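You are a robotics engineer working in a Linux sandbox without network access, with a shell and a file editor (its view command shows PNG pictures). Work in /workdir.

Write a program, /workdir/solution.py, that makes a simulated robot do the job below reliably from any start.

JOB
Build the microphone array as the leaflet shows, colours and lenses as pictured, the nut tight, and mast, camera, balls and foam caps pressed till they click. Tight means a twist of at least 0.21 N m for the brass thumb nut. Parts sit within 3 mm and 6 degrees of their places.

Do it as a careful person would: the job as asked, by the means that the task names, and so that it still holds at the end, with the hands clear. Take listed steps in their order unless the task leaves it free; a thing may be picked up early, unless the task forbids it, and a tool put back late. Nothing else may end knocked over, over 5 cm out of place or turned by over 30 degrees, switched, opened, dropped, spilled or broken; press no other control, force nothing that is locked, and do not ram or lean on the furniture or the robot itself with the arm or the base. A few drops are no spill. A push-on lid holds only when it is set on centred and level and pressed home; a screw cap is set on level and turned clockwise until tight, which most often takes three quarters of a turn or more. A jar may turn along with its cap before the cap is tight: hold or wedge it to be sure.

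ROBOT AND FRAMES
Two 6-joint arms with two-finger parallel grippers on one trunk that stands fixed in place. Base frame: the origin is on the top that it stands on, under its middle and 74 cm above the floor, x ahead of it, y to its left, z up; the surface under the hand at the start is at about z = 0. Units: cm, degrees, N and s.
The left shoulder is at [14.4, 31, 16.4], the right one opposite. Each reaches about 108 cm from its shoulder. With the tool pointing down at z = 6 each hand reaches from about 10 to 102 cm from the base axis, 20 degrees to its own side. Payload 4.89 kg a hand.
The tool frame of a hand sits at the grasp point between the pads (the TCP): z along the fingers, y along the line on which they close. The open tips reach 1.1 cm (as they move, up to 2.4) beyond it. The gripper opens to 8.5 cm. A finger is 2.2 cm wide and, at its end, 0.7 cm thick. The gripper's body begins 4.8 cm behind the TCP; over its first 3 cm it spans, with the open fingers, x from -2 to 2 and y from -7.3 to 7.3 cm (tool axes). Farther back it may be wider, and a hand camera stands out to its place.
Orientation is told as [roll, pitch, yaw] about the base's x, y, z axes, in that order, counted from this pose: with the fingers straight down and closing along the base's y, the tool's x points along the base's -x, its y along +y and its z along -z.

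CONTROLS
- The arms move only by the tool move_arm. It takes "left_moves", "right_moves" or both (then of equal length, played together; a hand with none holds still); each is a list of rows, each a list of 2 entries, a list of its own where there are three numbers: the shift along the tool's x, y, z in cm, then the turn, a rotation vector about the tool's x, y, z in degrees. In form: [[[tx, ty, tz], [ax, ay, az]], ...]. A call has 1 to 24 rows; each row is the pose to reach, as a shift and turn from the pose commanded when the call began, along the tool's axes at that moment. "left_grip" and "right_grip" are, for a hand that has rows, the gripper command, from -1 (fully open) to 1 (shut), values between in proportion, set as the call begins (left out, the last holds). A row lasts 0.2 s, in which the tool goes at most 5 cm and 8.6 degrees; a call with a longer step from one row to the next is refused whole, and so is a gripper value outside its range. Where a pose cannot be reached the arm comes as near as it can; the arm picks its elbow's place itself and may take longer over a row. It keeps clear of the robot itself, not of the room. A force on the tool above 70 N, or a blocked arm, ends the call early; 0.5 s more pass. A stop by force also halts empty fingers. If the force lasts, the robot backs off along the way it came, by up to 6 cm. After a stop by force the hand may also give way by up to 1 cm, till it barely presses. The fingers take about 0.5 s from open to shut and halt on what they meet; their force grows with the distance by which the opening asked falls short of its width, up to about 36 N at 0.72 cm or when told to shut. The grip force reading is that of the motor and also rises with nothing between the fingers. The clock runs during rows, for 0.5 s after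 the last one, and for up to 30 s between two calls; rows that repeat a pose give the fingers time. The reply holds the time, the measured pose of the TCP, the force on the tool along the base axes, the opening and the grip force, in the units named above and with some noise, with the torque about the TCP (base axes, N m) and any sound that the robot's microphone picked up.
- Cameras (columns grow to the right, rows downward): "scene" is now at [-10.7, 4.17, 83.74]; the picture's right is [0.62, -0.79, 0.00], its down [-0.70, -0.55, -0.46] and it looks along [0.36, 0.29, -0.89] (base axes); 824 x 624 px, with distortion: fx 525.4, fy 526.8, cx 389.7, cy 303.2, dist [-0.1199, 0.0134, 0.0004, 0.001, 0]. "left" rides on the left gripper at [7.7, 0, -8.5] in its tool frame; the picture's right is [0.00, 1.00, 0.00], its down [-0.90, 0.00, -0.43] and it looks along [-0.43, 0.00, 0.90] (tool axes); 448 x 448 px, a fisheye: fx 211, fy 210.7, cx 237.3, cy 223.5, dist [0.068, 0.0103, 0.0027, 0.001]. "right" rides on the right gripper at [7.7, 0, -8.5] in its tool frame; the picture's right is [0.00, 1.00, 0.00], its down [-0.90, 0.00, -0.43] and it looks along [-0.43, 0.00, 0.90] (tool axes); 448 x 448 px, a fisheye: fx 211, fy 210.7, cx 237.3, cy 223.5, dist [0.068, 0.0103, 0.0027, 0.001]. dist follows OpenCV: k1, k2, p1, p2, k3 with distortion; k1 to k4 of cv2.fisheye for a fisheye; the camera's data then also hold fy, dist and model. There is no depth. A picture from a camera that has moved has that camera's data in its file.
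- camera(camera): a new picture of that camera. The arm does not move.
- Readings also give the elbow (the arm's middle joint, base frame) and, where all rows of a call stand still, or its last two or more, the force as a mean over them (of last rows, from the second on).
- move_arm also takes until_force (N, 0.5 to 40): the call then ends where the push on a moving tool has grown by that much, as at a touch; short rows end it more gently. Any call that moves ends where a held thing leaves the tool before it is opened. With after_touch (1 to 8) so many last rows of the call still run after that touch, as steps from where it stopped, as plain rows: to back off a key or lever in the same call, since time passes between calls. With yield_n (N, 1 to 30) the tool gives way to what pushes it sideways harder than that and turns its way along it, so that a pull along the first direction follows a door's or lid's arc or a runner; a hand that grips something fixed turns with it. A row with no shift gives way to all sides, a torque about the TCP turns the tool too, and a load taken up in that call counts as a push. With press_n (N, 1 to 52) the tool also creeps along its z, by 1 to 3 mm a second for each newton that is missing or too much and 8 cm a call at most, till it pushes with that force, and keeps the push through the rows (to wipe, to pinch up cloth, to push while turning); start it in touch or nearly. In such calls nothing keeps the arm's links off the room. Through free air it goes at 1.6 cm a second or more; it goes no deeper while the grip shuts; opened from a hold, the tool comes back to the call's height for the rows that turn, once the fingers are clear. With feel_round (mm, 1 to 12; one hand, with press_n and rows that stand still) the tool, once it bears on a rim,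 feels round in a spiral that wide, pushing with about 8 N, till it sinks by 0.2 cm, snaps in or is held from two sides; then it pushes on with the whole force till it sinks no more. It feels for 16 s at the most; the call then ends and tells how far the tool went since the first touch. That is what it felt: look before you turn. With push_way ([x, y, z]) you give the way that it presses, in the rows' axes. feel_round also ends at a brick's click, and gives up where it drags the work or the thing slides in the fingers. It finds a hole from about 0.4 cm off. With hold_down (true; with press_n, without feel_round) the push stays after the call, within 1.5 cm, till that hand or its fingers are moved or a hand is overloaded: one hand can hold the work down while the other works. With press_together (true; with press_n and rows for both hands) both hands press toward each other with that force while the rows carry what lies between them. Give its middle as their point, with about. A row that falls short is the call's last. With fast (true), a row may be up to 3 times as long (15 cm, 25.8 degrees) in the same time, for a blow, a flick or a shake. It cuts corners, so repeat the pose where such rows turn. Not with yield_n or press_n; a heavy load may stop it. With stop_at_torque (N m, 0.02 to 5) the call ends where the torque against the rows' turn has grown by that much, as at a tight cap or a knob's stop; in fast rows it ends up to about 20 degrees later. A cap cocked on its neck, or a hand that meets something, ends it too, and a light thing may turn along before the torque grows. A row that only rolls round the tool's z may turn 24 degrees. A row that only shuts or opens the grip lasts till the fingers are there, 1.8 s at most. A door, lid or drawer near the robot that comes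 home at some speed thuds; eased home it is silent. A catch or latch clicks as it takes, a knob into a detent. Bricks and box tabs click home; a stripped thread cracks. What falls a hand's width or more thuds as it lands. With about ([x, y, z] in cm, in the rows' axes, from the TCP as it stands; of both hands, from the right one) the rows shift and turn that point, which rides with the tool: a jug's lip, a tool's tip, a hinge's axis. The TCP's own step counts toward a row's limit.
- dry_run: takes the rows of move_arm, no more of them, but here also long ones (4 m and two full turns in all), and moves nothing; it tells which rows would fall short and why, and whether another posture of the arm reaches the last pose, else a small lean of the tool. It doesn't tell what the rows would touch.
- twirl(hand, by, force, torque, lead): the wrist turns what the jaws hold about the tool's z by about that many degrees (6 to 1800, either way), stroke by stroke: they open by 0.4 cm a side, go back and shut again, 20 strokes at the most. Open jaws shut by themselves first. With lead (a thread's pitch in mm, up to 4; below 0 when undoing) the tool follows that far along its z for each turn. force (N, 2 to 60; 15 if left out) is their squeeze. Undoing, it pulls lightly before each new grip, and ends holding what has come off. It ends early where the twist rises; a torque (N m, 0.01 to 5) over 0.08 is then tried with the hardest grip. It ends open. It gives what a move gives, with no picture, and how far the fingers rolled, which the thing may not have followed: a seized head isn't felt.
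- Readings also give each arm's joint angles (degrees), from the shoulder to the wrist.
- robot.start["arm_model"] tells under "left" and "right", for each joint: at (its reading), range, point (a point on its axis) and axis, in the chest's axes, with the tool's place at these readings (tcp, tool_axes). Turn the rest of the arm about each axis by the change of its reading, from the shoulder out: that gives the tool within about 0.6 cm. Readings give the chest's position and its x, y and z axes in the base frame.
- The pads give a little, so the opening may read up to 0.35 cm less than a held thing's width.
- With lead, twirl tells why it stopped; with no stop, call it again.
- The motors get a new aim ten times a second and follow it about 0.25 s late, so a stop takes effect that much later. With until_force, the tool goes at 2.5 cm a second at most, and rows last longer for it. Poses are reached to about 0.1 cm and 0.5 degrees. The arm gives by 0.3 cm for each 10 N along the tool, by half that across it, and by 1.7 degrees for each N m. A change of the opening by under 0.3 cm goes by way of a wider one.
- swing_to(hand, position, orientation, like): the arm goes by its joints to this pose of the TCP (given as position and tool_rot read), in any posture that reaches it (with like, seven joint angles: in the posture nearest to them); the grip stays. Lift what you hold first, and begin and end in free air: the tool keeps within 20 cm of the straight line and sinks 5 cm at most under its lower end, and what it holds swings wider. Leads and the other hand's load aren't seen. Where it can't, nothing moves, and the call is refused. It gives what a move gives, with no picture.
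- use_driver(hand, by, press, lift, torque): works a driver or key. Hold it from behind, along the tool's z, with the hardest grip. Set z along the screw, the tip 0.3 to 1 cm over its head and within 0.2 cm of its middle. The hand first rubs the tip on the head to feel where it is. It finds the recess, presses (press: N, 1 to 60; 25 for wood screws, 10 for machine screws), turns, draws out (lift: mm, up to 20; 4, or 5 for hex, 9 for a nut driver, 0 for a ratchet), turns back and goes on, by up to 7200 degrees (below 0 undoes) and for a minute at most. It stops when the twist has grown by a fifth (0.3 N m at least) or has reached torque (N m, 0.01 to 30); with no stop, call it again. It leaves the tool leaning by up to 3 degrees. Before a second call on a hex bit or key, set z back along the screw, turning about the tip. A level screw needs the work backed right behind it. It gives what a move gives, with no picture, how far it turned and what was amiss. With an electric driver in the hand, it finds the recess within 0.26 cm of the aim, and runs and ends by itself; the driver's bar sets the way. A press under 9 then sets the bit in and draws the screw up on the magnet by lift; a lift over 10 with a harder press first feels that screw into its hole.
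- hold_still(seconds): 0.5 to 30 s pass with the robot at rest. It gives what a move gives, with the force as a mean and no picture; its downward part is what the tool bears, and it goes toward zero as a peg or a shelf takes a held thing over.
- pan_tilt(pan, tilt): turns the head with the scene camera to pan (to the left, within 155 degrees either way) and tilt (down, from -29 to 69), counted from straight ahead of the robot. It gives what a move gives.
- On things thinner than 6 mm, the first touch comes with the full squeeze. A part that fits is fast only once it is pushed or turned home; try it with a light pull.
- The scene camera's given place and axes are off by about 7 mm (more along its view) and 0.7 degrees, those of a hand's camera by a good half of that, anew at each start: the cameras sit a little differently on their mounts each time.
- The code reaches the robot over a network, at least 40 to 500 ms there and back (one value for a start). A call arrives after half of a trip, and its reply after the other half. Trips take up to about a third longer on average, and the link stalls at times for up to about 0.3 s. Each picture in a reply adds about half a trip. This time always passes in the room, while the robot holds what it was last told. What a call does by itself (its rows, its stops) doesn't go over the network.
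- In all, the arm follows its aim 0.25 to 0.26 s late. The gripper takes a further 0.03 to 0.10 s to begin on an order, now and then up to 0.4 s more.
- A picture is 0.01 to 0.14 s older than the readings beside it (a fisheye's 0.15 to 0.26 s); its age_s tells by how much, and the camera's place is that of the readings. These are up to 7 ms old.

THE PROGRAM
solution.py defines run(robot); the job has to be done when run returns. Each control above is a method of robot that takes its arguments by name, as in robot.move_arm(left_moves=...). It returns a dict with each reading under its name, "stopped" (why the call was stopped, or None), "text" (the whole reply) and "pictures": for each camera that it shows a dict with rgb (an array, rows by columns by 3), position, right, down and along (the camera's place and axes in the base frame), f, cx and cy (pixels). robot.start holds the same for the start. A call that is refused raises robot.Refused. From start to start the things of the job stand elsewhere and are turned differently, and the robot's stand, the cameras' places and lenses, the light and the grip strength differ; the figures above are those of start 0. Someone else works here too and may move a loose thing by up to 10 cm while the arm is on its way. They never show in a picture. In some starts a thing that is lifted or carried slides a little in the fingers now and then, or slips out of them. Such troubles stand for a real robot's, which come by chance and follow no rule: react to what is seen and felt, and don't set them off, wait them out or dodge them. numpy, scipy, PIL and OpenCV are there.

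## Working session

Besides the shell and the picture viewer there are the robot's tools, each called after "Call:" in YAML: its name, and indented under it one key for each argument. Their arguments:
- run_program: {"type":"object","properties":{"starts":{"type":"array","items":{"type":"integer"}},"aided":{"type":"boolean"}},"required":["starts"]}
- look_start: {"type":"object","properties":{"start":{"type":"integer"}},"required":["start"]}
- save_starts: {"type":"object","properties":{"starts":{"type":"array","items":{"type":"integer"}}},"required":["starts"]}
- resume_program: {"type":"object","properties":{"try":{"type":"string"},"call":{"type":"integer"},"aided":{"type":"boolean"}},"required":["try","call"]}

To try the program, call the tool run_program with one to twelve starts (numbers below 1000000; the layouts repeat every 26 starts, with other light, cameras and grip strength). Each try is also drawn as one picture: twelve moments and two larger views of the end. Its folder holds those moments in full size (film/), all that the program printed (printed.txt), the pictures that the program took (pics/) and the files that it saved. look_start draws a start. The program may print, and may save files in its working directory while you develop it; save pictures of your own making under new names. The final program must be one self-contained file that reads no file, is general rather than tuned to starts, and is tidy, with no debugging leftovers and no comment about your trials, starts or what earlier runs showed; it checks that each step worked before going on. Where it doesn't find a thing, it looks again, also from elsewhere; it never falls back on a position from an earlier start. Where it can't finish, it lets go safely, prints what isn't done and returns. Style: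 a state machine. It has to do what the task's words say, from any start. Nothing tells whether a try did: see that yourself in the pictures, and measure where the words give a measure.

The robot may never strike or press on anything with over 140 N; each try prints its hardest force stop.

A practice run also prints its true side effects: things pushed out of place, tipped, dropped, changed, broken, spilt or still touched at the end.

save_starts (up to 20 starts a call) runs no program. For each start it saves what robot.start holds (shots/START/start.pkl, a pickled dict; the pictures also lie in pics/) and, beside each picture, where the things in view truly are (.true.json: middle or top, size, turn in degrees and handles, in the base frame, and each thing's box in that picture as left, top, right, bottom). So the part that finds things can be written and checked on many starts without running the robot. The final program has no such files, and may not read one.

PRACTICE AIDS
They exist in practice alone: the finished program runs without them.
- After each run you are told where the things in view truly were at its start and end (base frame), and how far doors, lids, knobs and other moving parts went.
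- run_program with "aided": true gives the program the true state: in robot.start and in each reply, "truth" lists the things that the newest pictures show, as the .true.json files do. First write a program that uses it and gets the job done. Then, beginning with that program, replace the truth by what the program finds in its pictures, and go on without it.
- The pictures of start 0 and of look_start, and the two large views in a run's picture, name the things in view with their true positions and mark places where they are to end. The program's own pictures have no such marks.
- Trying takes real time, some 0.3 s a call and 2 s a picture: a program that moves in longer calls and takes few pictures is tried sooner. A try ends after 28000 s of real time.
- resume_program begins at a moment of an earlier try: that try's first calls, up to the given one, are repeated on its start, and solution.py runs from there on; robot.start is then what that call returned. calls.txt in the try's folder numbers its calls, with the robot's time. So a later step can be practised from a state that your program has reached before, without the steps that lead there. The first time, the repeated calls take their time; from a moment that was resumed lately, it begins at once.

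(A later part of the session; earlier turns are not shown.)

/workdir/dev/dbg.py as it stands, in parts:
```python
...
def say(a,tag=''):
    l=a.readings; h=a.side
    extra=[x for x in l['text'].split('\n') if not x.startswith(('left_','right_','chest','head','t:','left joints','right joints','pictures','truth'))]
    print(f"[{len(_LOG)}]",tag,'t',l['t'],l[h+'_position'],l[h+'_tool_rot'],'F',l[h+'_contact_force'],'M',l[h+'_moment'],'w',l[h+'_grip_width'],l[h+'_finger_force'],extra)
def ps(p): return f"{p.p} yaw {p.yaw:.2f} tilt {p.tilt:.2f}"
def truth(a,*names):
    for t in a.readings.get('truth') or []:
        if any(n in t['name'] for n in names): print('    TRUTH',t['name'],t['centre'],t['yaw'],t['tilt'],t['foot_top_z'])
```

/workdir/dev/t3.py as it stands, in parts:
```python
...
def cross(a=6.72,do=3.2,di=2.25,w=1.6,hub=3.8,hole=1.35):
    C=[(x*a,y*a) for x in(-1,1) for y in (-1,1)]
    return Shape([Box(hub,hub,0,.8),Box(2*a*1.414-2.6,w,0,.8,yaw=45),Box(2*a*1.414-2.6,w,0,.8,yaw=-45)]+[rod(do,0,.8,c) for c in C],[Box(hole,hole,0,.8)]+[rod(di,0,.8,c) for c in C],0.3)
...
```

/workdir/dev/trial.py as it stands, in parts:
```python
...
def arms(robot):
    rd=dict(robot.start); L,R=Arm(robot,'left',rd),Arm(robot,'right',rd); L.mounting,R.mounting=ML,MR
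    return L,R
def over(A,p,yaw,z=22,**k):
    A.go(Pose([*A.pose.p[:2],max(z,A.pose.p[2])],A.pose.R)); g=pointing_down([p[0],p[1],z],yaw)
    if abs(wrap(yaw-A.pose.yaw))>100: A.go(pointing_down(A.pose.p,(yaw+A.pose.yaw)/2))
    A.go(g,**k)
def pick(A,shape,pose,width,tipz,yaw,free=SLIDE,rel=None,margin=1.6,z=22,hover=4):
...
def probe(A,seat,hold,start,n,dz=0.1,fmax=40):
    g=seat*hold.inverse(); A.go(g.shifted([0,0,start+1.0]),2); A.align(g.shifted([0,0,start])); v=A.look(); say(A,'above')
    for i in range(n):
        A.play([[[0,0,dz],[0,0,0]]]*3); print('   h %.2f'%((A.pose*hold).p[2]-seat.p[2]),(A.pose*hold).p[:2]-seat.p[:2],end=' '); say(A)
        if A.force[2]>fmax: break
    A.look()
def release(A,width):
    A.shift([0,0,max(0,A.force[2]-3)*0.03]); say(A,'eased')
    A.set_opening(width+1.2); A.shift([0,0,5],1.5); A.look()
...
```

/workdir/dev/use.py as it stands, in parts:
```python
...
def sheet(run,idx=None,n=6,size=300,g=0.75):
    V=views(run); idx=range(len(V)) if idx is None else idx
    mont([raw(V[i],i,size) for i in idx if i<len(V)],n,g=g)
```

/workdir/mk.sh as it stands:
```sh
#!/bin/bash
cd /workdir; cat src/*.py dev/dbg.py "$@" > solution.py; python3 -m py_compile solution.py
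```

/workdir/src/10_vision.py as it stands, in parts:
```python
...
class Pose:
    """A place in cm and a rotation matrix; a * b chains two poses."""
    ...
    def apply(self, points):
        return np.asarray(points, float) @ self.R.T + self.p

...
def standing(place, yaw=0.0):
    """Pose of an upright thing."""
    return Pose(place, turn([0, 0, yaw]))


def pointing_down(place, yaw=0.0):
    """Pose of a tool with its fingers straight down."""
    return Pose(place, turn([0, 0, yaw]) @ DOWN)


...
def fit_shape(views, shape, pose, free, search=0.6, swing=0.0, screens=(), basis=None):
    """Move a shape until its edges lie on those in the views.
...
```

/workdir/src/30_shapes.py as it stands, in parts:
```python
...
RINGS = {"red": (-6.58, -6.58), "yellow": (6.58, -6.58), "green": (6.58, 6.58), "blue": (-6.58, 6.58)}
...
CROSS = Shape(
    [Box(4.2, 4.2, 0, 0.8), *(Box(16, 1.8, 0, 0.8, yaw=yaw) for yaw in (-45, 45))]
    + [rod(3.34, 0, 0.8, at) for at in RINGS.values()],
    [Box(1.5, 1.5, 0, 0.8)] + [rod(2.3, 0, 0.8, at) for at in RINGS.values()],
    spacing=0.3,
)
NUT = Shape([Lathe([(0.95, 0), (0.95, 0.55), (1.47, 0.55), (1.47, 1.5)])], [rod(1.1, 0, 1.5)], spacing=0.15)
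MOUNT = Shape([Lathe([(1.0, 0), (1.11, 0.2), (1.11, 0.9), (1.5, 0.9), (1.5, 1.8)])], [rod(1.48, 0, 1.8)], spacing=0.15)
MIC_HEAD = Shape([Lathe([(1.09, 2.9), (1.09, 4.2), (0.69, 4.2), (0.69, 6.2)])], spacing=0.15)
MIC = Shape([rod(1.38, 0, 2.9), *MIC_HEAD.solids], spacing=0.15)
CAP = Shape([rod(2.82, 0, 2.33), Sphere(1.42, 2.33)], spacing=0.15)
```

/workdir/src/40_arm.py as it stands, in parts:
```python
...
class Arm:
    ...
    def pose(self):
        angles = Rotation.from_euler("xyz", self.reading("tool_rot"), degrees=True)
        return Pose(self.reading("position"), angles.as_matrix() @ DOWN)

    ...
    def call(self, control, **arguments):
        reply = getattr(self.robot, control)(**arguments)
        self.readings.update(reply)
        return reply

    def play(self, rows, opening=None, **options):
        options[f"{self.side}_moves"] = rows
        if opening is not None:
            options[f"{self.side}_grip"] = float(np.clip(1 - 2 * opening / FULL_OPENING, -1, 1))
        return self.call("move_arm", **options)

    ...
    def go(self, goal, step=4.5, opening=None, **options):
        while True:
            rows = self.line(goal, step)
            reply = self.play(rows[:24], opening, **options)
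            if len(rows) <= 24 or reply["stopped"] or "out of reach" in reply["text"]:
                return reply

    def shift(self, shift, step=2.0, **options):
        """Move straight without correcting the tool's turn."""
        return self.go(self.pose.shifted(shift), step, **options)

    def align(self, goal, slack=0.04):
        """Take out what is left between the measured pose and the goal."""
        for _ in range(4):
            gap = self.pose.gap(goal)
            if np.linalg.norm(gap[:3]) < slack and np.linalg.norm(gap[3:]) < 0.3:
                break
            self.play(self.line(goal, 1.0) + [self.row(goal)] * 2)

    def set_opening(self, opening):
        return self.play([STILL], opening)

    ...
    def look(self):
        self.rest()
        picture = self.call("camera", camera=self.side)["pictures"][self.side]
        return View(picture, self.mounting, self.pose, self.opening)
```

```bash
cd /workdir; cat runs/011_start0/printed.txt | cut -c1-200 | head -100; tail -1 runs/011_start0/calls.txt; python3 -c "
from dev.use import *
sheet(11,None,7,280)"
```

```text
seen [9.49 1.58 0.  ] yaw -0.00 tilt 0.00 0.9305555555555556 view 0
[1] at grasp t 335.5 [9.54, 1.6, 3.47] [0.0, -0.5, 169.7] F [0.2, 0.0, 0.1] M [-0.02, -0.03, 0.01] w 3.52 0.1 []
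[1] gripped t 336.5 [9.54, 1.59, 3.48] [0.0, -0.5, 169.7] F [0.7, -0.5, 0.2] M [0.0, -0.01, 0.0] w 1.73 35.8 []
hold [0.   0.09 3.48] 1.0 view 1
[2] lifted t 339.3 [9.53, 1.58, 7.44] [0.1, -0.5, 169.7] F [0.3, -0.8, 0.8] M [0.01, -0.03, -0.03] w 1.73 35.9 []
hold2 [-0.02  0.   -0.06  0.09  0.52 -0.  ] 1.0 view 2
base [ 49.83 -14.11   0.  ] yaw -89.69 tilt 0.00 0.712171052631579
[5] above t 354.8 [56.03, -14.05, 10.35] [0.2, 0.3, 90.7] F [-0.5, -0.8, -0.4] M [0.0, -0.01, -0.02] w 1.73 35.8 ['taken']
   h 0.74 [0.07 0.02] [5]  t 356.0 [56.01, -14.04, 10.22] [0.2, 0.3, 90.7] F [0.1, -0.2, 0.6] M [0.01, 0.02, 0.0] w 1.73 36.0 []
   h 0.70 [0.08 0.03] [5]  t 357.2 [56.02, -14.03, 10.18] [0.2, 0.3, 90.7] F [-0.4, -0.3, 2.0] M [0.02, -0.02, 0.01] w 1.73 35.8 []
   h 0.70 [0.08 0.03] [5]  t 358.3 [56.02, -14.03, 10.18] [0.2, 0.3, 90.7] F [-0.1, 0.5, 2.7] M [0.04, 0.01, -0.01] w 1.73 36.0 []
   h 0.65 [0.05 0.08] [5]  t 359.5 [55.97, -14.0, 10.13] [-0.1, -0.1, 90.7] F [0.3, 1.7, 3.8] M [0.07, 0.01, -0.01] w 1.73 35.3 []
   h 0.59 [0.05 0.13] [5]  t 360.6 [55.97, -13.94, 10.07] [0.0, 0.0, 90.7] F [-2.2, 1.2, 6.2] M [0.04, 0.06, 0.02] w 1.73 36.2 []
   h 0.27 [-0.    0.11] [5]  t 361.8 [55.92, -13.98, 9.75] [0.0, -0.2, 90.7] F [-0.3, 4.2, 1.2] M [0.15, 0.02, 0.02] w 1.73 35.8 []
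   h 0.21 [-0.03  0.12] [5]  t 362.9 [55.89, -13.96, 9.69] [-0.1, -0.1, 90.7] F [1.7, 2.1, 1.3] M [0.12, -0.08, 0.01] w 1.73 36.2 []
   h 0.14 [0.02 0.13] [5]  t 364.1 [55.94, -13.95, 9.62] [0.0, -0.1, 90.7] F [-1.0, 2.8, 1.4] M [0.09, 0.01, -0.01] w 1.73 35.7 []
   h 0.11 [0.01 0.12] [5]  t 365.3 [55.93, -13.97, 9.59] [0.0, -0.2, 90.7] F [-0.3, 4.2, 1.7] M [0.15, -0.05, 0.03] w 1.73 35.9 []
   h 0.01 [-0.01  0.16] [5]  t 366.4 [55.91, -13.93, 9.49] [-0.1, -0.2, 90.7] F [0.0, 4.4, 3.6] M [0.13, 0.0, 0.01] w 1.73 35.9 ['heard: snap']
   h 0.01 [-0.01  0.16] [5]  t 367.6 [55.91, -13.93, 9.49] [-0.1, -0.2, 90.7] F [-1.0, 4.5, 6.1] M [0.11, 0.01, 0.01] w 1.73 36.1 []
   h 0.01 [-0.01  0.16] [5]  t 368.8 [55.91, -13.93, 9.49] [-0.1, -0.2, 90.7] F [-1.7, 4.1, 10.0] M [0.1, 0.05, 0.02] w 1.73 35.9 []
   h 0.01 [-0.01  0.15] [5]  t 369.9 [55.91, -13.93, 9.49] [-0.1, -0.1, 90.7] F [-2.3, 3.9, 11.8] M [0.07, 0.05, 0.01] w 1.73 36.0 []
   h 0.01 [-0.01  0.15] [5]  t 371.1 [55.91, -13.93, 9.49] [-0.1, -0.1, 90.7] F [-2.5, 3.4, 14.4] M [0.11, 0.08, -0.01] w 1.73 35.3 []
[6] eased t 373.1 [55.91, -13.94, 9.49] [-0.1, -0.1, 90.7] F [-1.4, 3.4, 7.0] M [0.12, -0.01, 0.02] w 1.73 35.3 []
seen [21.08 75.45  0.  ] yaw -101.05 tilt 0.00 0.7924528301886793 view 7
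[8] at grasp t 403.5 [21.15, 75.43, 7.9] [0.1, 0.3, -11.2] F [-0.1, 0.2, 0.4] M [0.03, -0.01, -0.01] w 3.55 0.1 []
[8] gripped t 404.5 [21.15, 75.43, 7.91] [0.0, 0.3, -11.2] F [0.0, -1.2, -0.7] M [0.01, 0.0, 0.02] w 2.03 36.0 []
hold [-0.   -0.04  7.91] 0.8260869565217391 view 8
[9] lifted t 407.5 [21.09, 75.43, 11.94] [0.1, 0.3, -11.2] F [-0.1, 0.0, -1.1] M [0.03, 0.01, 0.02] w 2.03 36.2 []
hold2 [ 0.17 -0.03 -0.39  0.4   2.02  0.  ] 0.8161764705882353 view 9
base [ 49.92 -14.05   0.  ] yaw -89.62 tilt 0.00 0.6819012797074955
[12] above t 428.7 [49.92, -13.95, 11.71] [0.0, 0.1, 0.9] F [-0.4, -0.7, -0.9] M [0.0, 0.02, 0.03] w 2.03 35.2 ['taken']
   h 2.45 [ 0.05 -0.02] [12]  t 430.0 [49.98, -14.03, 11.56] [0.0, 0.1, 0.9] F [0.2, 0.2, -1.4] M [0.0, 0.01, 0.01] w 2.03 35.6 []
   h 2.33 [ 0.07 -0.01] [12]  t 431.1 [50.0, -14.02, 11.44] [0.0, 0.1, 0.9] F [0.2, 0.0, -0.4] M [-0.03, 0.03, -0.04] w 2.03 36.5 []
   h 2.16 [ 0.   -0.09] [12]  t 432.3 [49.93, -14.1, 11.27] [0.0, 0.1, 0.9] F [0.0, -0.8, -0.8] M [0.03, -0.01, 0.03] w 2.03 35.8 []
   h 2.06 [ 0.01 -0.07] [12]  t 433.5 [49.94, -14.09, 11.17] [0.1, 0.1, 0.9] F [-0.3, 0.0, 0.6] M [0.02, 0.0, -0.03] w 2.03 35.1 []
   h 1.80 [ 0.   -0.04] [12]  t 434.6 [49.93, -14.06, 10.91] [0.1, 0.1, 0.9] F [-0.4, 0.5, -0.9] M [0.01, -0.01, -0.05] w 2.03 36.1 []
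   h 1.68 [-0.01 -0.04] [12]  t 435.8 [49.92, -14.05, 10.79] [0.0, 0.1, 0.9] F [0.1, 1.0, 0.7] M [0.02, 0.01, 0.0] w 2.03 36.3 []
   h 1.54 [ 0.   -0.03] [12]  t 436.9 [49.93, -14.04, 10.65] [0.0, 0.1, 0.9] F [0.0, -0.5, -0.5] M [0.0, 0.04, -0.01] w 2.03 35.9 []
   h 1.42 [ 0.02 -0.02] [12]  t 438.1 [49.95, -14.03, 10.53] [0.0, 0.1, 0.9] F [-0.7, -0.2, -1.3] M [0.0, 0.02, -0.03] w 2.03 35.8 []
   h 1.27 [ 0.   -0.04] [12]  t 439.3 [49.93, -14.05, 10.38] [0.0, 0.1, 0.9] F [-0.6, 0.4, -1.6] M [-0.04, 0.01, 0.02] w 2.03 35.6 []
   h 1.11 [-0.03 -0.02] [12]  t 440.5 [49.88, -14.01, 10.22] [-0.1, 0.0, 0.8] F [0.7, -2.2, -1.4] M [-0.08, -0.03, -0.01] w 2.03 35.8 []
   h 0.99 [-0.02 -0.01] [12]  t 441.6 [49.89, -14.02, 10.1] [0.0, 0.0, 0.9] F [1.3, -0.4, -1.2] M [-0.02, -0.05, -0.03] w 2.03 35.8 []
   h 0.79 [-0.02 -0.01] [12]  t 442.8 [49.91, -14.02, 9.9] [0.0, 0.1, 0.9] F [0.5, -0.4, -0.6] M [-0.05, -0.02, 0.01] w 2.03 36.2 []
   h 0.64 [-0.04 -0.02] [12]  t 444.0 [49.89, -14.03, 9.75] [0.0, 0.1, 0.9] F [0.4, -0.1, -1.2] M [-0.01, -0.01, 0.04] w 2.03 35.9 []
   h 0.51 [-0.03 -0.01] [12]  t 445.1 [49.9, -14.02, 9.62] [0.0, 0.1, 0.9] F [0.4, -0.5, -1.5] M [-0.01, -0.01, -0.01] w 2.03 36.0 []
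   h 0.37 [-0.02 -0.01] [12]  t 446.3 [49.91, -14.02, 9.48] [0.0, 0.1, 0.9] F [0.2, 0.8, -0.6] M [0.01, 0.02, -0.02] w 2.03 35.9 []
   h 0.24 [-0.02 -0.01] [12]  t 447.4 [49.91, -14.02, 9.35] [0.0, 0.1, 0.9] F [0.6, 0.2, -1.4] M [0.01, -0.02, 0.02] w 2.03 35.9 []
   h 0.12 [-0.04 -0.02] [12]  t 448.6 [49.89, -14.03, 9.23] [0.0, 0.1, 0.9] F [-0.6, 0.1, 0.2] M [-0.02, 0.01, 0.05] w 2.03 35.8 []
   h -0.00 [ 0.01 -0.01] [12]  t 449.8 [49.94, -14.03, 9.11] [0.1, 0.1, 0.9] F [0.8, -0.1, 3.0] M [0.06, 0.04, 0.01] w 2.03 36.2 ['heard: snap']
   h -0.00 [ 0.01 -0.01] [12]  t 450.9 [49.94, -14.03, 9.11] [0.1, 0.1, 0.9] F [-0.8, 1.5, 5.2] M [0.08, 0.03, -0.02] w 2.03 35.9 []
   h -0.00 [ 0.01 -0.01] [12]  t 452.1 [49.94, -14.03, 9.11] [0.1, 0.1, 0.9] F [-1.7, 2.4, 9.0] M [0.04, 0.08, -0.02] w 2.03 35.8 []
   h -0.00 [ 0.01 -0.02] [12]  t 453.3 [49.94, -14.04, 9.11] [0.1, 0.1, 0.9] F [-2.5, 2.3, 11.5] M [0.1, 0.12, 0.0] w 2.03 36.4 []
   h -0.00 [ 0.   -0.02] [12]  t 454.4 [49.93, -14.03, 9.11] [0.0, 0.1, 0.9] F [-1.2, 0.8, 15.3] M [0.12, 0.11, -0.02] w 2.03 35.9 []
   h -0.01 [ 0.01 -0.03] [12]  t 455.6 [49.94, -14.04, 9.1] [0.0, 0.1, 0.9] F [-3.3, 1.7, 18.2] M [0.11, 0.15, 0.02] w 2.03 35.5 []
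   h -0.01 [ 0.02 -0.02] [12]  t 456.8 [49.93, -14.03, 9.1] [0.0, 0.0, 0.8] F [-3.1, 1.9, 21.0] M [0.13, 0.14, -0.03] w 2.03 36.2 []
   h -0.01 [ 0.03 -0.03] [12]  t 457.9 [49.94, -14.04, 9.1] [0.0, 0.0, 0.8] F [-4.6, 5.2, 22.9] M [0.12, 0.14, -0.01] w 2.03 35.6 []
    TRUTH array base [49.9, -14.0, 3.4] -90.0 0 [0.0, 6.7]
    TRUTH square mast [49.9, -14.0, 6.5] -89.0 0 [1.2, 11.8]
[13] eased t 459.9 [49.93, -14.04, 9.1] [0.0, 0.0, 0.8] F [-2.4, 3.3, 11.6] M [0.06, 0.05, -0.01] w 2.03 35.5 []
    TRUTH array base [49.9, -14.0, 3.4] -90.0 0 [0.0, 6.7]
    TRUTH square mast [49.9, -14.0, 6.5] -89.0 0 [1.2, 11.8]
every row is in reach
seen [26.65 60.06  0.  ] yaw -0.15 tilt 0.00 0.7780172413793104 view 14
[15] at grasp t 488.3 [26.66, 60.06, 2.3] [-0.2, 0.0, -0.1] F [-0.6, -0.8, -0.5] M [-0.01, 0.02, 0.03] w 6.71 0.1 []
[15] gripped t 489.9 [26.65, 60.06, 2.34] [-0.1, -0.2, -0.1] F [0.7, 0.4, -0.2] M [-0.01, 0.01, 0.0] w 4.66 35.0 []
hold [-0.01  0.    2.34] 0.8357771260997068 view 15
[16] lifted t 492.9 [26.65, 60.04, 6.27] [-0.1, -0.2, -0.1] F [0.3, -0.1, -1.0] M [0.0, -0.01, 0.04] w 4.66 35.1 []
hold2 [ 0.01 -0.    0.04 -0.   -1.12  0.  ] 0.616519174041298 view 16
base [ 49.91 -14.04   0.  ] yaw -90.05 tilt 0.00 0.5439856373429084
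mast [ 49.92 -13.97   1.29] yaw -88.44 tilt 0.00 0.6883720930232559
[19] above t 512.8 [49.95, -14.06, 14.36] [0.2, 0.1, -89.7] F [0.6, -0.6, -0.9] M [-0.02, 0.0, 0.0] w 4.66 34.0 ['taken']
   h 2.23 [ 0.05 -0.04] [19]  t 514.1 [49.95, -14.07, 14.22] [0.2, 0.1, -89.7] F [0.6, 0.2, -1.0] M [-0.01, -0.01, 0.02] w 4.66 34.7 []
   h 2.06 [ 0.06 -0.04] [19]  t 515.2 [49.96, -14.07, 14.05] [0.2, 0.1, -89.7] F [-0.8, -0.3, -0.1] M [-0.05, -0.02, 0.03] w 4.66 35.1 []
   h 1.95 [ 0.05 -0.04] [19]  t 516.4 [49.95, -14.07, 13.94] [0.2, 0.1, -89.7] F [0.4, 0.2, -0.7] M [0.04, -0.03, -0.03] w 4.66 34.7 []
   h 1.82 [ 0.05 -0.03] [19]  t 517.5 [49.95, -14.06, 13.81] [0.2, 0.1, -89.7] F [0.5, 0.1, -0.8] M [0.0, 0.02, 0.02] w 4.66 34.3 []
   h 1.64 [ 0.08 -0.05] [19]  t 518.7 [49.98, -14.08, 13.63] [0.2, 0.1, -89.7] F [-0.1, -0.1, -0.6] M [-0.02, 0.0, 0.0] w 4.66 34.3 []
   h 1.46 [ 0.08 -0.05] [19]  t 519.9 [49.98, -14.08, 13.45] [0.2, 0.1, -89.7] F [0.4, -0.5, -0.2] M [0.01, 0.0, -0.02] w 4.66 34.6 []
   h 1.33 [ 0.07 -0.04] [19]  t 521.0 [49.97, -14.07, 13.32] [0.2, 0.1, -89.7] F [-0.9, 1.1, -1.2] M [-0.01, 0.01, 0.01] w 4.66 34.4 []
   h 1.16 [ 0.06 -0.05] [19]  t 522.2 [49.96, -14.08, 13.15] [0.2, 0.1, -89.7] F [0.1, -0.2, -0.6] M [-0.02, -0.02, -0.04] w 4.66 34.8 []
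   h 1.03 [ 0.07 -0.05] [19]  t 523.4 [49.97, -14.08, 13.02] [0.2, 0.1, -89.7] F [0.3, -0.1, -0.2] M [-0.01, 0.03, 0.0] w 4.66 35.1 []
   h 0.80 [ 0.07 -0.03] [19]  t 524.5 [49.97, -14.06, 12.79] [0.2, 0.1, -89.7] F [-1.0, -0.1, -1.2] M [-0.02, 0.01, 0.02] w 4.66 34.9 []
   h 0.69 [ 0.05 -0.06] [19]  t 525.7 [49.95, -14.09, 12.68] [0.2, 0.1, -89.7] F [-0.9, 0.3, -0.9] M [0.0, -0.02, 0.0] w 4.66 34.4 []
   h 0.61 [ 0.04 -0.05] [19]  t 526.8 [49.95, -14.08, 12.6] [0.1, 0.1, -89.7] F [-1.6, -0.1, 2.2] M [0.05, 0.04, -0.02] w 4.66 34.9 []
   h 0.35 [ 0.06 -0.03] [19]  t 528.0 [49.96, -14.06, 12.34] [0.2, 0.1, -89.7] F [-0.4, -0.2, -0.7] M [0.03, 0.0, -0.03] w 4.66 34.9 []
   h 0.23 [ 0.04 -0.04] [19]  t 529.1 [49.94, -14.07, 12.22] [0.2, 0.1, -89.7] F [-0.1, 0.3, -0.2] M [0.02, -0.02, 0.0] w 4.66 35.0 []
   h 0.10 [ 0.04 -0.04] [19]  t 530.3 [49.94, -14.07, 12.09] [0.2, 0.1, -89.7] F [-0.3, -1.0, -0.4] M [-0.02, 0.02, -0.02] w 4.66 34.4 []
   h 0.06 [ 0.03 -0.04] [19]  t 531.5 [49.94, -14.07, 12.05] [0.1, 0.1, -89.7] F [-0.4, 0.0, 1.9] M [-0.02, 0.07, 0.0] w 4.66 34.4 []
   h 0.06 [ 0.04 -0.04] [19]  t 532.6 [49.95, -14.07, 12.05] [0.1, 0.0, -89.7] F [-0.5, 0.4, 4.4] M [-0.05, 0.08, 0.01] w 4.66 34.1 []
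   h 0.06 [ 0.05 -0.06] [19]  t 533.9 [49.96, -14.09, 12.05] [0.0, 0.1, -89.7] F [-3.8, 5.0, 9.7] M [-0.02, 0.12, 0.01] w 4.66 34.6 []
   h 0.05 [ 0.04 -0.06] [19]  t 535.0 [49.95, -14.08, 12.04] [0.1, -0.1, -89.7] F [-2.7, 1.8, 11.3] M [-0.07, 0.11, 0.02] w 4.66 34.5 []
    TRUTH array base [49.9, -14.0, 3.4] -90.0 0 [0.0, 6.7]
    TRUTH white cross [50.0, -14.1, 10.1] -90.0 0 [9.7, 10.6]
    TRUTH square mast [49.9, -14.0, 6.5] -89.0 0 [1.2, 11.8]
[20] eased t 537.0 [49.95, -14.08, 12.05] [0.1, 0.0, -89.7] F [-1.8, 1.5, 6.3] M [-0.05, 0.09, 0.05] w 4.66 34.7 []
    TRUTH array base [49.9, -14.0, 3.4] -90.0 0 [0.0, 6.7]
    TRUTH white cross [50.0, -14.1, 10.1] -90.0 0 [9.7, 10.5]
    TRUTH square mast [49.9, -14.0, 6.5] -89.0 0 [1.2, 11.8]
467 541.1 s camera
```

View /workdir/m.png

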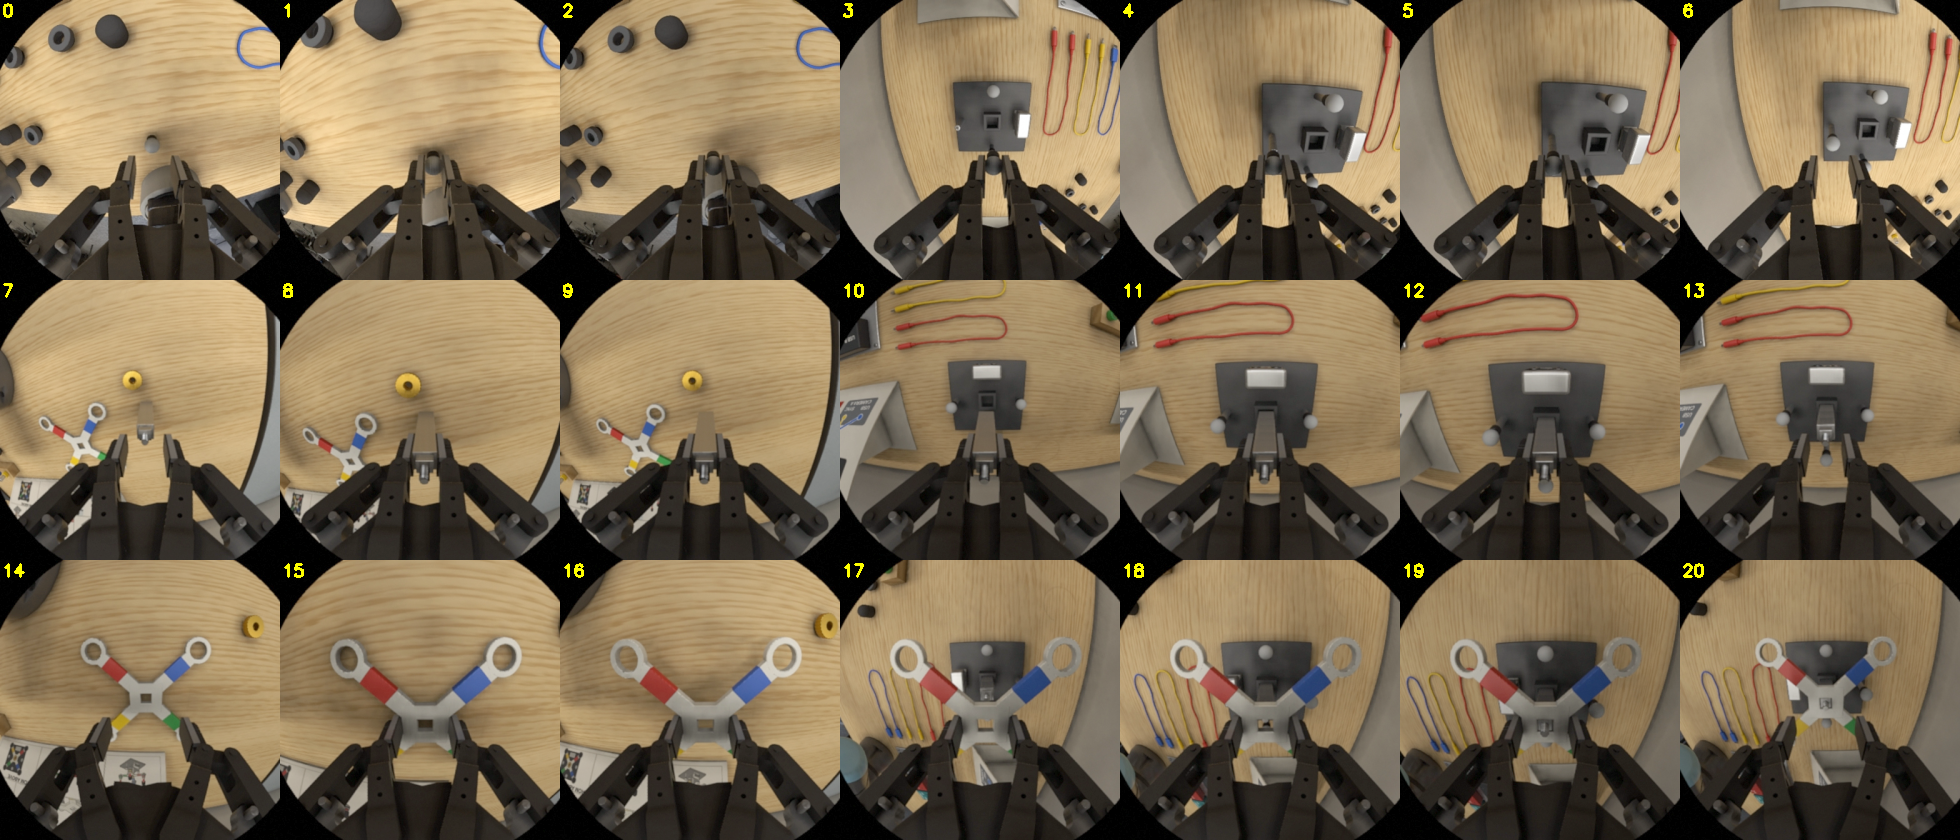

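```bash
cd /workdir; cat > dev/e8.py <<'EOF'
def run(robot):
    L,R=arms(robot)
    base=standing([49.93,-14.05,0],-90)
    over(L,[36,5],0,24); over(L,[33,45],0,24); over(L,[33,62],0,24)
    hold=pick(L,NUT,standing([16.0,74.3,0]),2.95,0.5,0,z=24)
    over(L,[33,62],0,24); over(L,[33,45],0,24); over(L,[36,5],0,24); over(L,[50,-14],0,19)
    v=L.look(); f=fit_shape([v],CROSS,base*standing([0,0,9.7]),(0,1,2,5),0.6,3,screens=[(NUT,L.pose*hold)]); cross=f.pose; print('cross',ps(cross),f.support)
    seat=Pose([*cross.p[:2],10.5],(L.pose*hold).R)
    probe(L,seat,hold,1.7,25,dz=0.1,fmax=6); truth(L,'nut','cross')
    r=L.call('twirl',hand='left',by=90,force=15,lead=1.25,torque=0.3); say(L,'twirl'); L.look(); truth(L,'nut','cross')
    for i in range(4):
        r=L.call('twirl',hand='left',by=360,force=15,lead=1.25,torque=0.3); say(L,'twirl'); print({k:v for k,v in r.items() if not k.startswith(('left','right','truth','text'))}); L.look(); truth(L,'nut','cross')
EOF
./mk.sh dev/trial.py dev/e8.py
```

```text
(no output)
```

Call:
resume_program:
  try: "011_start0"
  call: 467
  aided: true

```text
start 0: the program ran to its end; ended at 728 s after 69 calls; force stops 0; side effects: none; picture: runs/012_start0/film.png
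truly, at the start (base frame, cm): array base middle [24.4, 39.7, 3.4], turned -71.0 degrees; white cross middle [26.6, 60.1, 0.4], turned 0.0 degrees; rubber mount middle [24.9, 24.9, 0.9], turned -94.0 degrees; red pencil microphone middle [31.7, 15.1, 3.7], turned -94.0 degrees; rubber mount middle [14.1, 19.1, 0.9], turned -76.0 degrees; yellow pencil microphone middle [32.4, 25.5, 3.7], turned -94.0 degrees; rubber mount middle [25.5, 17.6, 0.9], turned -100.0 degrees; green pencil microphone middle [31.3, 9.9, 3.7], turned -94.0 degrees; rubber mount middle [24.4, 9.4, 0.9], turned -83.0 degrees; blue pencil microphone middle [32.0, 20.3, 3.7], turned -94.0 degrees; square mast middle [21.1, 75.5, 5.3], turned -101.0 degrees; brass thumb nut middle [16.0, 74.3, 0.8], turned -106.0 degrees; stereo camera middle [38.3, 70.4, 1.7], turned -81.0 degrees; round foam cap middle [8.8, 28.8, 1.9], turned -72.0 degrees; round foam cap middle [15.4, 24.5, 1.9], turned -73.0 degrees; round foam cap middle [6.6, 22.5, 1.9], turned -65.0 degrees
truly, at the end (base frame, cm): array base middle [49.9, -14.0, 3.4], turned -90.0 degrees; white cross middle [49.9, -14.1, 10.1], turned -90.0 degrees; rubber mount middle [24.9, 24.9, 0.9], turned -94.0 degrees; red pencil microphone middle [31.7, 15.1, 3.7], turned -94.0 degrees; rubber mount middle [14.1, 19.1, 0.9], turned -76.0 degrees; yellow pencil microphone middle [32.4, 25.5, 3.7], turned -94.0 degrees; rubber mount middle [25.5, 17.6, 0.9], turned -100.0 degrees; green pencil microphone middle [31.3, 9.9, 3.7], turned -94.0 degrees; rubber mount middle [24.4, 9.4, 0.9], turned -83.0 degrees; blue pencil microphone middle [32.0, 20.3, 3.7], turned -94.0 degrees; square mast middle [49.9, -14.0, 6.5], turned -89.0 degrees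; brass thumb nut middle [49.9, -14.0, 11.5], turned 166.0 degrees; stereo camera middle [44.4, -14.1, 3.4], turned -90.0 degrees; round foam cap middle [8.8, 28.8, 1.9], turned -72.0 degrees; round foam cap middle [15.4, 24.5, 1.9], turned -73.0 degrees; round foam cap middle [6.6, 22.5, 1.9], turned -65.0 degrees
.07, 14.1] [0.1, -0.1, 0.0] F [1.4, 2.4, 6.1] M [0.1, -0.06, -0.01] w 2.9 35.6 []
    TRUTH white cross [49.9, -14.1, 10.1] -90.0 0 [9.7, 10.5]
    TRUTH brass thumb nut [49.9, -14.0, 12.0] -106.0 0 [11.3, 12.8]
[6] twirl t 612.0 [49.83, -14.14, 13.77] [0.1, -0.1, -89.7] F [0.9, 0.6, -0.6] M [0.02, 0.01, -0.02] w 4.44 0.1 ['fingers rolled: 90.0', 'strokes: 2']
    TRUTH white cross [49.9, -14.1, 10.1] -90.0 0 [9.7, 10.5]
    TRUTH brass thumb nut [49.9, -14.0, 12.0] 165.0 0 [11.2, 12.7]
[7] twirl t 641.3 [49.93, -14.07, 13.67] [-0.2, -0.2, -90.0] F [-0.3, -0.4, 0.0] M [0.0, -0.01, -0.01] w 4.41 0.1 ['fingers rolled: 360.0', 'strokes: 4']
{'stopped': None, 't': 641.3, 'chest position': [0.0, 0.01, 16.4], 'chest axes': [[1.0, 0.0, 0.0], [0.0, 1.0, 0.0], [0.0, 0.0, 1.0]], 'head pan, tilt': [38.2, 62.6], 'fingers rolled': 360.0, 'strokes': 4, 'pictures': {}}
    TRUTH white cross [49.9, -14.1, 10.1] -90.0 0 [9.7, 10.5]
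    TRUTH brass thumb nut [49.9, -14.0, 11.9] 165.0 0 [11.1, 12.6]
[8] twirl t 669.8 [49.95, -14.09, 13.54] [-0.5, -0.3, -89.7] F [0.5, 0.1, 0.4] M [0.0, 0.01, 0.0] w 4.41 0.1 ['fingers rolled: 360.0', 'strokes: 4']
{'stopped': None, 't': 669.8, 'chest position': [0.0, 0.01, 16.4], 'chest axes': [[1.0, 0.0, 0.0], [0.0, 1.0, 0.0], [0.0, 0.0, 1.0]], 'head pan, tilt': [38.2, 62.6], 'fingers rolled': 360.0, 'strokes': 4, 'pictures': {}}
    TRUTH white cross [49.9, -14.1, 10.1] -90.0 0 [9.7, 10.5]
    TRUTH brass thumb nut [49.9, -14.0, 11.7] 165.0 0 [11.0, 12.5]
[9] twirl t 698.3 [49.95, -14.04, 13.41] [-0.8, -0.2, -89.4] F [0.0, -0.5, 0.3] M [0.01, -0.01, 0.02] w 4.41 0.1 ['fingers rolled: 360.0', 'strokes: 4']
{'stopped': None, 't': 698.3, 'chest position': [0.0, 0.01, 16.4], 'chest axes': [[1.0, 0.0, 0.0], [0.0, 1.0, 0.0], [0.0, 0.0, 1.0]], 'head pan, tilt': [38.2, 62.6], 'fingers rolled': 360.0, 'strokes': 4, 'pictures': {}}
    TRUTH white cross [49.9, -14.1, 10.1] -90.0 0 [9.7, 10.5]
    TRUTH brass thumb nut [49.9, -14.0, 11.6] 166.0 0 [10.9, 12.4]
[10] twirl t 727.2 [49.96, -14.12, 13.33] [-1.2, -0.3, -89.5] F [0.4, 0.1, 0.2] M [0.02, 0.02, 0.02] w 4.41 0.1 ['fingers rolled: 360.0', 'strokes: 4']
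{'stopped': None, 't': 727.2, 'chest position': [0.0, 0.01, 16.4], 'chest axes': [[1.0, 0.0, 0.0], [0.0, 1.0, 0.0], [0.0, 0.0, 1.0]], 'head pan, tilt': [38.2, 62.6], 'fingers rolled': 360.0, 'strokes': 4, 'pictures': {}}
    TRUTH white cross [49.9, -14.1, 10.1] -90.0 0 [9.7, 10.5]
    TRUTH brass thumb nut [49.9, -14.0, 11.5] 166.0 0 [10.7, 12.2]
```

```bash
cd /workdir; cat runs/012_start0/printed.txt | cut -c1-200 | head -24; tail -1 runs/012_start0/calls.txt
cat > dev/e9.py <<'EOF'
def run(robot):
    L,R=arms(robot)
    L.align(pointing_down([49.93,-14.06,L.pose.p[2]],0))
    for i in range(3):
        r=L.call('twirl',hand='left',by=1000,force=15,lead=1.25,torque=0.3); say(L,'twirl'); print({k:v for k,v in r.items() if not k.startswith(('left','right','truth','text'))}); L.look(); truth(L,'nut','cross','base')
        if r['fingers rolled']<990: break
    r=L.call('twirl',hand='left',by=90,force=15,lead=1.25,torque=0.3); say(L,'twirl'); print({k:v for k,v in r.items() if not k.startswith(('left','right','truth','text'))}); L.look(); truth(L,'nut','cross','base')
    L.align(pointing_down([49.93,-14.06,L.pose.p[2]],0)); L.set_opening(0); say(L,'grip')
    for i in range(8):
        L.play([[[0,0,0],[0,0,1.0]]]*4); say(L,'turn')
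    L.look(); truth(L,'nut','cross','base')
EOF
./mk.sh dev/trial.py dev/e9.py
```

```text
seen [16.01 74.32  0.  ] yaw -0.00 tilt 0.00 0.7894736842105263 view 0
[1] at grasp t 564.2 [16.08, 74.28, 2.84] [0.0, 0.0, 0.0] F [0.1, 0.0, -0.2] M [0.01, 0.03, -0.02] w 4.6 0.0 []
[1] gripped t 565.2 [16.07, 74.29, 2.85] [0.0, 0.0, 0.0] F [-0.4, 0.0, 0.3] M [0.01, -0.02, -0.01] w 2.92 35.9 []
hold [-0.08 -0.01  2.85] 0.5662650602409639 view 1
[2] lifted t 568.0 [16.08, 74.26, 6.79] [0.0, 0.0, 0.0] F [-0.3, 0.0, -0.6] M [0.0, 0.02, 0.03] w 2.92 36.5 []
hold2 [-0.25  0.    0.12  0.    4.54  0.  ] 0.8375 view 2
cross [ 49.94 -14.09   9.75] yaw -90.07 tilt 0.00 0.7052845528455285
[5] above t 588.5 [49.88, -14.07, 15.02] [0.0, 0.0, 0.0] F [0.8, -0.1, -0.6] M [-0.01, 0.01, -0.03] w 2.92 35.4 ['taken']
   h 1.65 [0.02 0.01] [5]  t 589.7 [49.88, -14.07, 15.0] [0.0, 0.0, 0.0] F [0.6, 0.2, -0.9] M [-0.02, 0.0, 0.02] w 2.92 36.0 []
   h 1.50 [0.02 0.02] [5]  t 590.8 [49.88, -14.06, 14.85] [0.0, 0.0, 0.0] F [-0.2, -0.3, 0.2] M [0.02, -0.04, -0.03] w 2.92 35.6 []
   h 1.42 [-0.    0.01] [5]  t 592.0 [49.86, -14.07, 14.77] [0.0, 0.0, 0.0] F [0.5, -0.7, -0.6] M [-0.04, -0.01, 0.04] w 2.92 35.2 []
   h 1.29 [-0.01  0.02] [5]  t 593.2 [49.85, -14.06, 14.64] [0.0, 0.0, 0.0] F [0.6, -0.2, -0.4] M [-0.03, 0.0, 0.02] w 2.92 35.8 []
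   h 1.19 [0.02 0.02] [5]  t 594.3 [49.88, -14.06, 14.54] [0.0, 0.0, 0.0] F [0.1, 0.6, 0.2] M [0.01, 0.0, -0.01] w 2.92 36.0 []
   h 1.06 [0.04 0.03] [5]  t 595.5 [49.9, -14.05, 14.41] [0.0, 0.0, 0.0] F [1.2, 0.8, 0.1] M [0.02, -0.04, -0.01] w 2.92 36.2 []
   h 1.05 [0.04 0.03] [5]  t 596.6 [49.9, -14.05, 14.4] [0.0, 0.0, 0.0] F [0.6, 0.5, 0.2] M [0.0, -0.03, -0.01] w 2.92 36.1 []
   h 0.94 [0.07 0.03] [5]  t 597.8 [49.93, -14.05, 14.29] [0.0, 0.0, 0.0] F [0.3, 0.4, -0.4] M [0.04, -0.02, -0.02] w 2.92 35.8 []
   h 0.83 [0.05 0.03] [5]  t 599.0 [49.91, -14.05, 14.18] [0.1, -0.1, 0.0] F [2.4, 2.1, 0.2] M [0.05, -0.07, -0.04] w 2.92 36.0 []
   h 0.75 [0.07 0.02] [5]  t 600.1 [49.93, -14.06, 14.1] [0.1, -0.1, 0.0] F [2.0, 1.1, 0.9] M [0.09, -0.06, -0.04] w 2.9 35.4 []
   h 0.75 [0.06 0.01] [5]  t 601.3 [49.92, -14.07, 14.1] [0.1, -0.1, 0.0] F [2.6, 2.3, 2.6] M [0.12, -0.05, 0.0] w 2.9 35.7 []
   h 0.75 [0.06 0.01] [5]  t 602.4 [49.92, -14.07, 14.1] [0.1, -0.1, 0.0] F [2.0, 3.4, 4.5] M [0.12, -0.03, 0.0] w 2.9 35.9 []
   h 0.75 [0.06 0.01] [5]  t 603.6 [49.92, -14.07, 14.1] [0.1, -0.1, 0.0] F [1.4, 2.4, 6.1] M [0.1, -0.06, -0.01] w 2.9 35.6 []
    TRUTH white cross [49.9, -14.1, 10.1] -90.0 0 [9.7, 10.5]
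    TRUTH brass thumb nut [49.9, -14.0, 12.0] -106.0 0 [11.3, 12.8]
[6] twirl t 612.0 [49.83, -14.14, 13.77] [0.1, -0.1, -89.7] F [0.9, 0.6, -0.6] M [0.02, 0.01, -0.02] w 4.44 0.1 ['fingers rolled: 90.0', 'strokes: 2']
536 728.5 s camera
```

Call:
resume_program:
  try: "012_start0"
  call: 536
  aided: true

```text
start 0: the program ran to its end; ended at 810 s after 22 calls; force stops 0; side effects: array nut is still touched; picture: runs/013_start0/film.png
truly, at the start (base frame, cm): array base middle [24.4, 39.7, 3.4], turned -71.0 degrees; white cross middle [26.6, 60.1, 0.4], turned 0.0 degrees; rubber mount middle [24.9, 24.9, 0.9], turned -94.0 degrees; red pencil microphone middle [31.7, 15.1, 3.7], turned -94.0 degrees; rubber mount middle [14.1, 19.1, 0.9], turned -76.0 degrees; yellow pencil microphone middle [32.4, 25.5, 3.7], turned -94.0 degrees; rubber mount middle [25.5, 17.6, 0.9], turned -100.0 degrees; green pencil microphone middle [31.3, 9.9, 3.7], turned -94.0 degrees; rubber mount middle [24.4, 9.4, 0.9], turned -83.0 degrees; blue pencil microphone middle [32.0, 20.3, 3.7], turned -94.0 degrees; square mast middle [21.1, 75.5, 5.3], turned -101.0 degrees; brass thumb nut middle [16.0, 74.3, 0.8], turned -106.0 degrees; stereo camera middle [38.3, 70.4, 1.7], turned -81.0 degrees; round foam cap middle [8.8, 28.8, 1.9], turned -72.0 degrees; round foam cap middle [15.4, 24.5, 1.9], turned -73.0 degrees; round foam cap middle [6.6, 22.5, 1.9], turned -65.0 degrees
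truly, at the end (base frame, cm): array base middle [49.9, -14.0, 3.4], turned -90.0 degrees; white cross middle [49.9, -14.1, 10.1], turned -90.0 degrees; rubber mount middle [24.9, 24.9, 0.9], turned -94.0 degrees; red pencil microphone middle [31.7, 15.1, 3.7], turned -94.0 degrees; rubber mount middle [14.1, 19.1, 0.9], turned -76.0 degrees; yellow pencil microphone middle [32.4, 25.5, 3.7], turned -94.0 degrees; rubber mount middle [25.5, 17.6, 0.9], turned -100.0 degrees; green pencil microphone middle [31.3, 9.9, 3.7], turned -94.0 degrees; rubber mount middle [24.4, 9.4, 0.9], turned -83.0 degrees; blue pencil microphone middle [32.0, 20.3, 3.7], turned -94.0 degrees; square mast middle [49.9, -14.0, 6.5], turned -89.0 degrees; brass thumb nut middle [49.9, -14.0, 11.3], turned -132.0 degrees; stereo camera middle [44.4, -14.0, 3.4], turned -90.0 degrees; round foam cap middle [8.8, 28.8, 1.9], turned -72.0 degrees; round foam cap middle [15.4, 24.5, 1.9], turned -73.0 degrees; round foam cap middle [6.6, 22.5, 1.9], turned -65.0 degrees
 -0.6, -56.2] F [-0.1, -0.2, 0.7] M [0.0, -0.04, -0.02] w 4.43 0.1 ['fingers rolled: 630.0', 'strokes: 6', 'stopped: the twist at the wrist rose to the torque asked for']
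{'stopped': 'the twist at the wrist rose to the torque asked for', 't': 779.7, 'chest position': [0.0, 0.01, 16.4], 'chest axes': [[1.0, 0.0, 0.0], [0.0, 1.0, 0.0], [0.0, 0.0, 1.0]], 'head pan, tilt': [38.2, 62.6], 'fingers rolled': 630.0, 'strokes': 6, 'pictures': {}}
    TRUTH array base [49.9, -14.0, 3.4] -90.0 0 [0.0, 6.7]
    TRUTH white cross [49.9, -14.1, 10.1] -90.0 0 [9.7, 10.5]
    TRUTH brass thumb nut [49.9, -14.0, 11.3] -130.0 0 [10.5, 12.0]
[1] twirl t 792.1 [49.94, -14.1, 13.05] [0.1, -0.6, -57.6] F [0.9, -0.5, 0.0] M [0.0, 0.02, 0.02] w 4.43 0.1 ['fingers rolled: 1.0', 'strokes: 2', 'stopped: the twist at the wrist rose to the torque asked for']
{'stopped': 'the twist at the wrist rose to the torque asked for', 't': 792.1, 'chest position': [0.0, 0.01, 16.4], 'chest axes': [[1.0, 0.0, 0.0], [0.0, 1.0, 0.0], [0.0, 0.0, 1.0]], 'head pan, tilt': [38.2, 62.6], 'fingers rolled': 1.0, 'strokes': 2, 'pictures': {}}
    TRUTH array base [49.9, -14.0, 3.4] -90.0 0 [0.0, 6.7]
    TRUTH white cross [49.9, -14.1, 10.1] -90.0 0 [9.7, 10.5]
    TRUTH brass thumb nut [49.9, -14.0, 11.3] -130.0 0 [10.5, 12.0]
[2] grip t 797.6 [49.9, -14.02, 13.06] [0.0, 0.0, 0.0] F [0.1, 1.2, -0.1] M [-0.01, -0.01, 0.07] w 2.9 35.3 []
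[2] turn t 798.9 [49.9, -14.02, 13.06] [0.0, 0.0, -0.3] F [-0.2, 0.2, 0.1] M [0.02, 0.04, 0.34] w 2.9 35.6 []
[2] turn t 800.3 [49.9, -14.02, 13.06] [0.0, 0.0, -1.3] F [0.2, -0.4, 0.0] M [0.0, 0.02, 0.37] w 2.97 35.8 []
[2] turn t 801.6 [49.92, -14.03, 13.05] [0.0, 0.2, -2.3] F [-2.3, 2.9, -0.2] M [0.0, 0.01, 0.32] w 2.97 35.5 []
[2] turn t 803.0 [49.93, -14.02, 13.05] [0.0, 0.2, -3.3] F [-0.1, 0.4, -0.3] M [0.0, 0.01, 0.27] w 2.97 35.9 []
[2] turn t 804.4 [49.93, -14.02, 13.05] [0.0, 0.2, -4.3] F [-0.8, -0.9, -0.2] M [-0.02, -0.01, 0.28] w 2.97 35.9 []
[2] turn t 805.7 [49.93, -14.02, 13.04] [0.0, 0.2, -5.3] F [0.6, 0.0, 0.0] M [-0.02, 0.01, 0.32] w 2.97 35.5 []
[2] turn t 807.1 [49.93, -14.02, 13.04] [0.0, 0.2, -6.3] F [-0.2, -0.6, 0.4] M [-0.01, 0.01, 0.27] w 2.97 35.6 []
[2] turn t 808.4 [49.94, -14.02, 13.04] [0.0, 0.2, -7.4] F [-0.5, -0.4, -1.1] M [-0.02, -0.03, 0.28] w 2.97 36.1 []
    TRUTH array base [49.9, -14.0, 3.4] -90.0 0 [0.0, 6.7]
    TRUTH white cross [49.9, -14.1, 10.1] -90.0 0 [9.7, 10.5]
    TRUTH brass thumb nut [49.9, -14.0, 11.3] -132.0 0 [10.5, 12.0]
```

```bash
cd /workdir; tail -1 runs/013_start0/calls.txt
cat > dev/e10.py <<'EOF'
def run(robot):
    L,R=arms(robot)
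    L.set_opening(5); L.shift([0,0,8]); over(L,[36,5],0,24); over(L,[33,45],0,24)
    for p,y in (([25,75,30],40),([-5,85,45],120),([-31,70,58],120)): L.go(pointing_down(p,y))
    cross=standing([49.93,-14.07,9.7],-90)
    for p,c in zip(([24.4,9.4,0],[25.5,17.6,0]),('green','blue')):
        hold=pick(R,MOUNT,standing(p),3.0,1.05,90)
        r=cross.apply([*RINGS[c],0]); over(R,r,90,19)
        v=R.look(); f=fit_shape([v],CROSS,cross,(0,1,2,5),0.6,3,screens=[(MOUNT,R.pose*hold)]); print('cross',ps(f.pose),f.support); cross=Pose([*f.pose.p[:2],9.7],f.pose.R)
        seat=Pose(cross.apply([*RINGS[c],-0.1]),(R.pose*hold).R)
        probe(R,seat,hold,1.2,25,dz=0.12,fmax=14); truth(R,'mount','cross')
        release(R,3.0); truth(R,'mount','cross')
    for p,c in zip(([31.3,9.9,0.6],[32.0,20.3,0.6]),('green','blue')):
        hold=pick(R,MIC_HEAD,standing(p),2.2,3.2,0 if c=='green' else 0,hover=4)
        r=cross.apply([*RINGS[c],0]); over(R,r,90,22)
        v=R.look(); f=fit_shape([v],CROSS,cross,(0,1,2,5),0.6,3,screens=[(MIC,R.pose*hold)]); print('cross',ps(f.pose),f.support); cross=Pose([*f.pose.p[:2],9.7],f.pose.R)
        seat=Pose(cross.apply([*RINGS[c],1.7-2.9]),(R.pose*hold).R)
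        probe(R,seat,hold,3.2,25,dz=0.2,fmax=14); truth(R,'mic','cross')
        release(R,2.2); truth(R,'mic','cross')
    for p,c in zip(([22.9,3.4,0],[15.4,24.5,0]),('green','blue')):
        hold=pick(R,CAP,standing(p),2.85,0.8,90,hover=5)
        r=cross.apply([*RINGS[c],0]); over(R,r,90,24)
        v=R.look(); f=fit_shape([v],CROSS,cross,(0,1,2,5),0.6,3,screens=[(CAP,R.pose*hold)]); print('cross',ps(f.pose),f.support); cross=Pose([*f.pose.p[:2],9.7],f.pose.R)
        seat=Pose(cross.apply([*RINGS[c],1.7+1.3]),(R.pose*hold).R)
        probe(R,seat,hold,2.3,25,dz=0.15,fmax=14); truth(R,'cap','cross')
        release(R,2.85); truth(R,'cap','cross')
EOF
./mk.sh dev/trial.py dev/e10.py
```

```text
558 809.6 s camera
```

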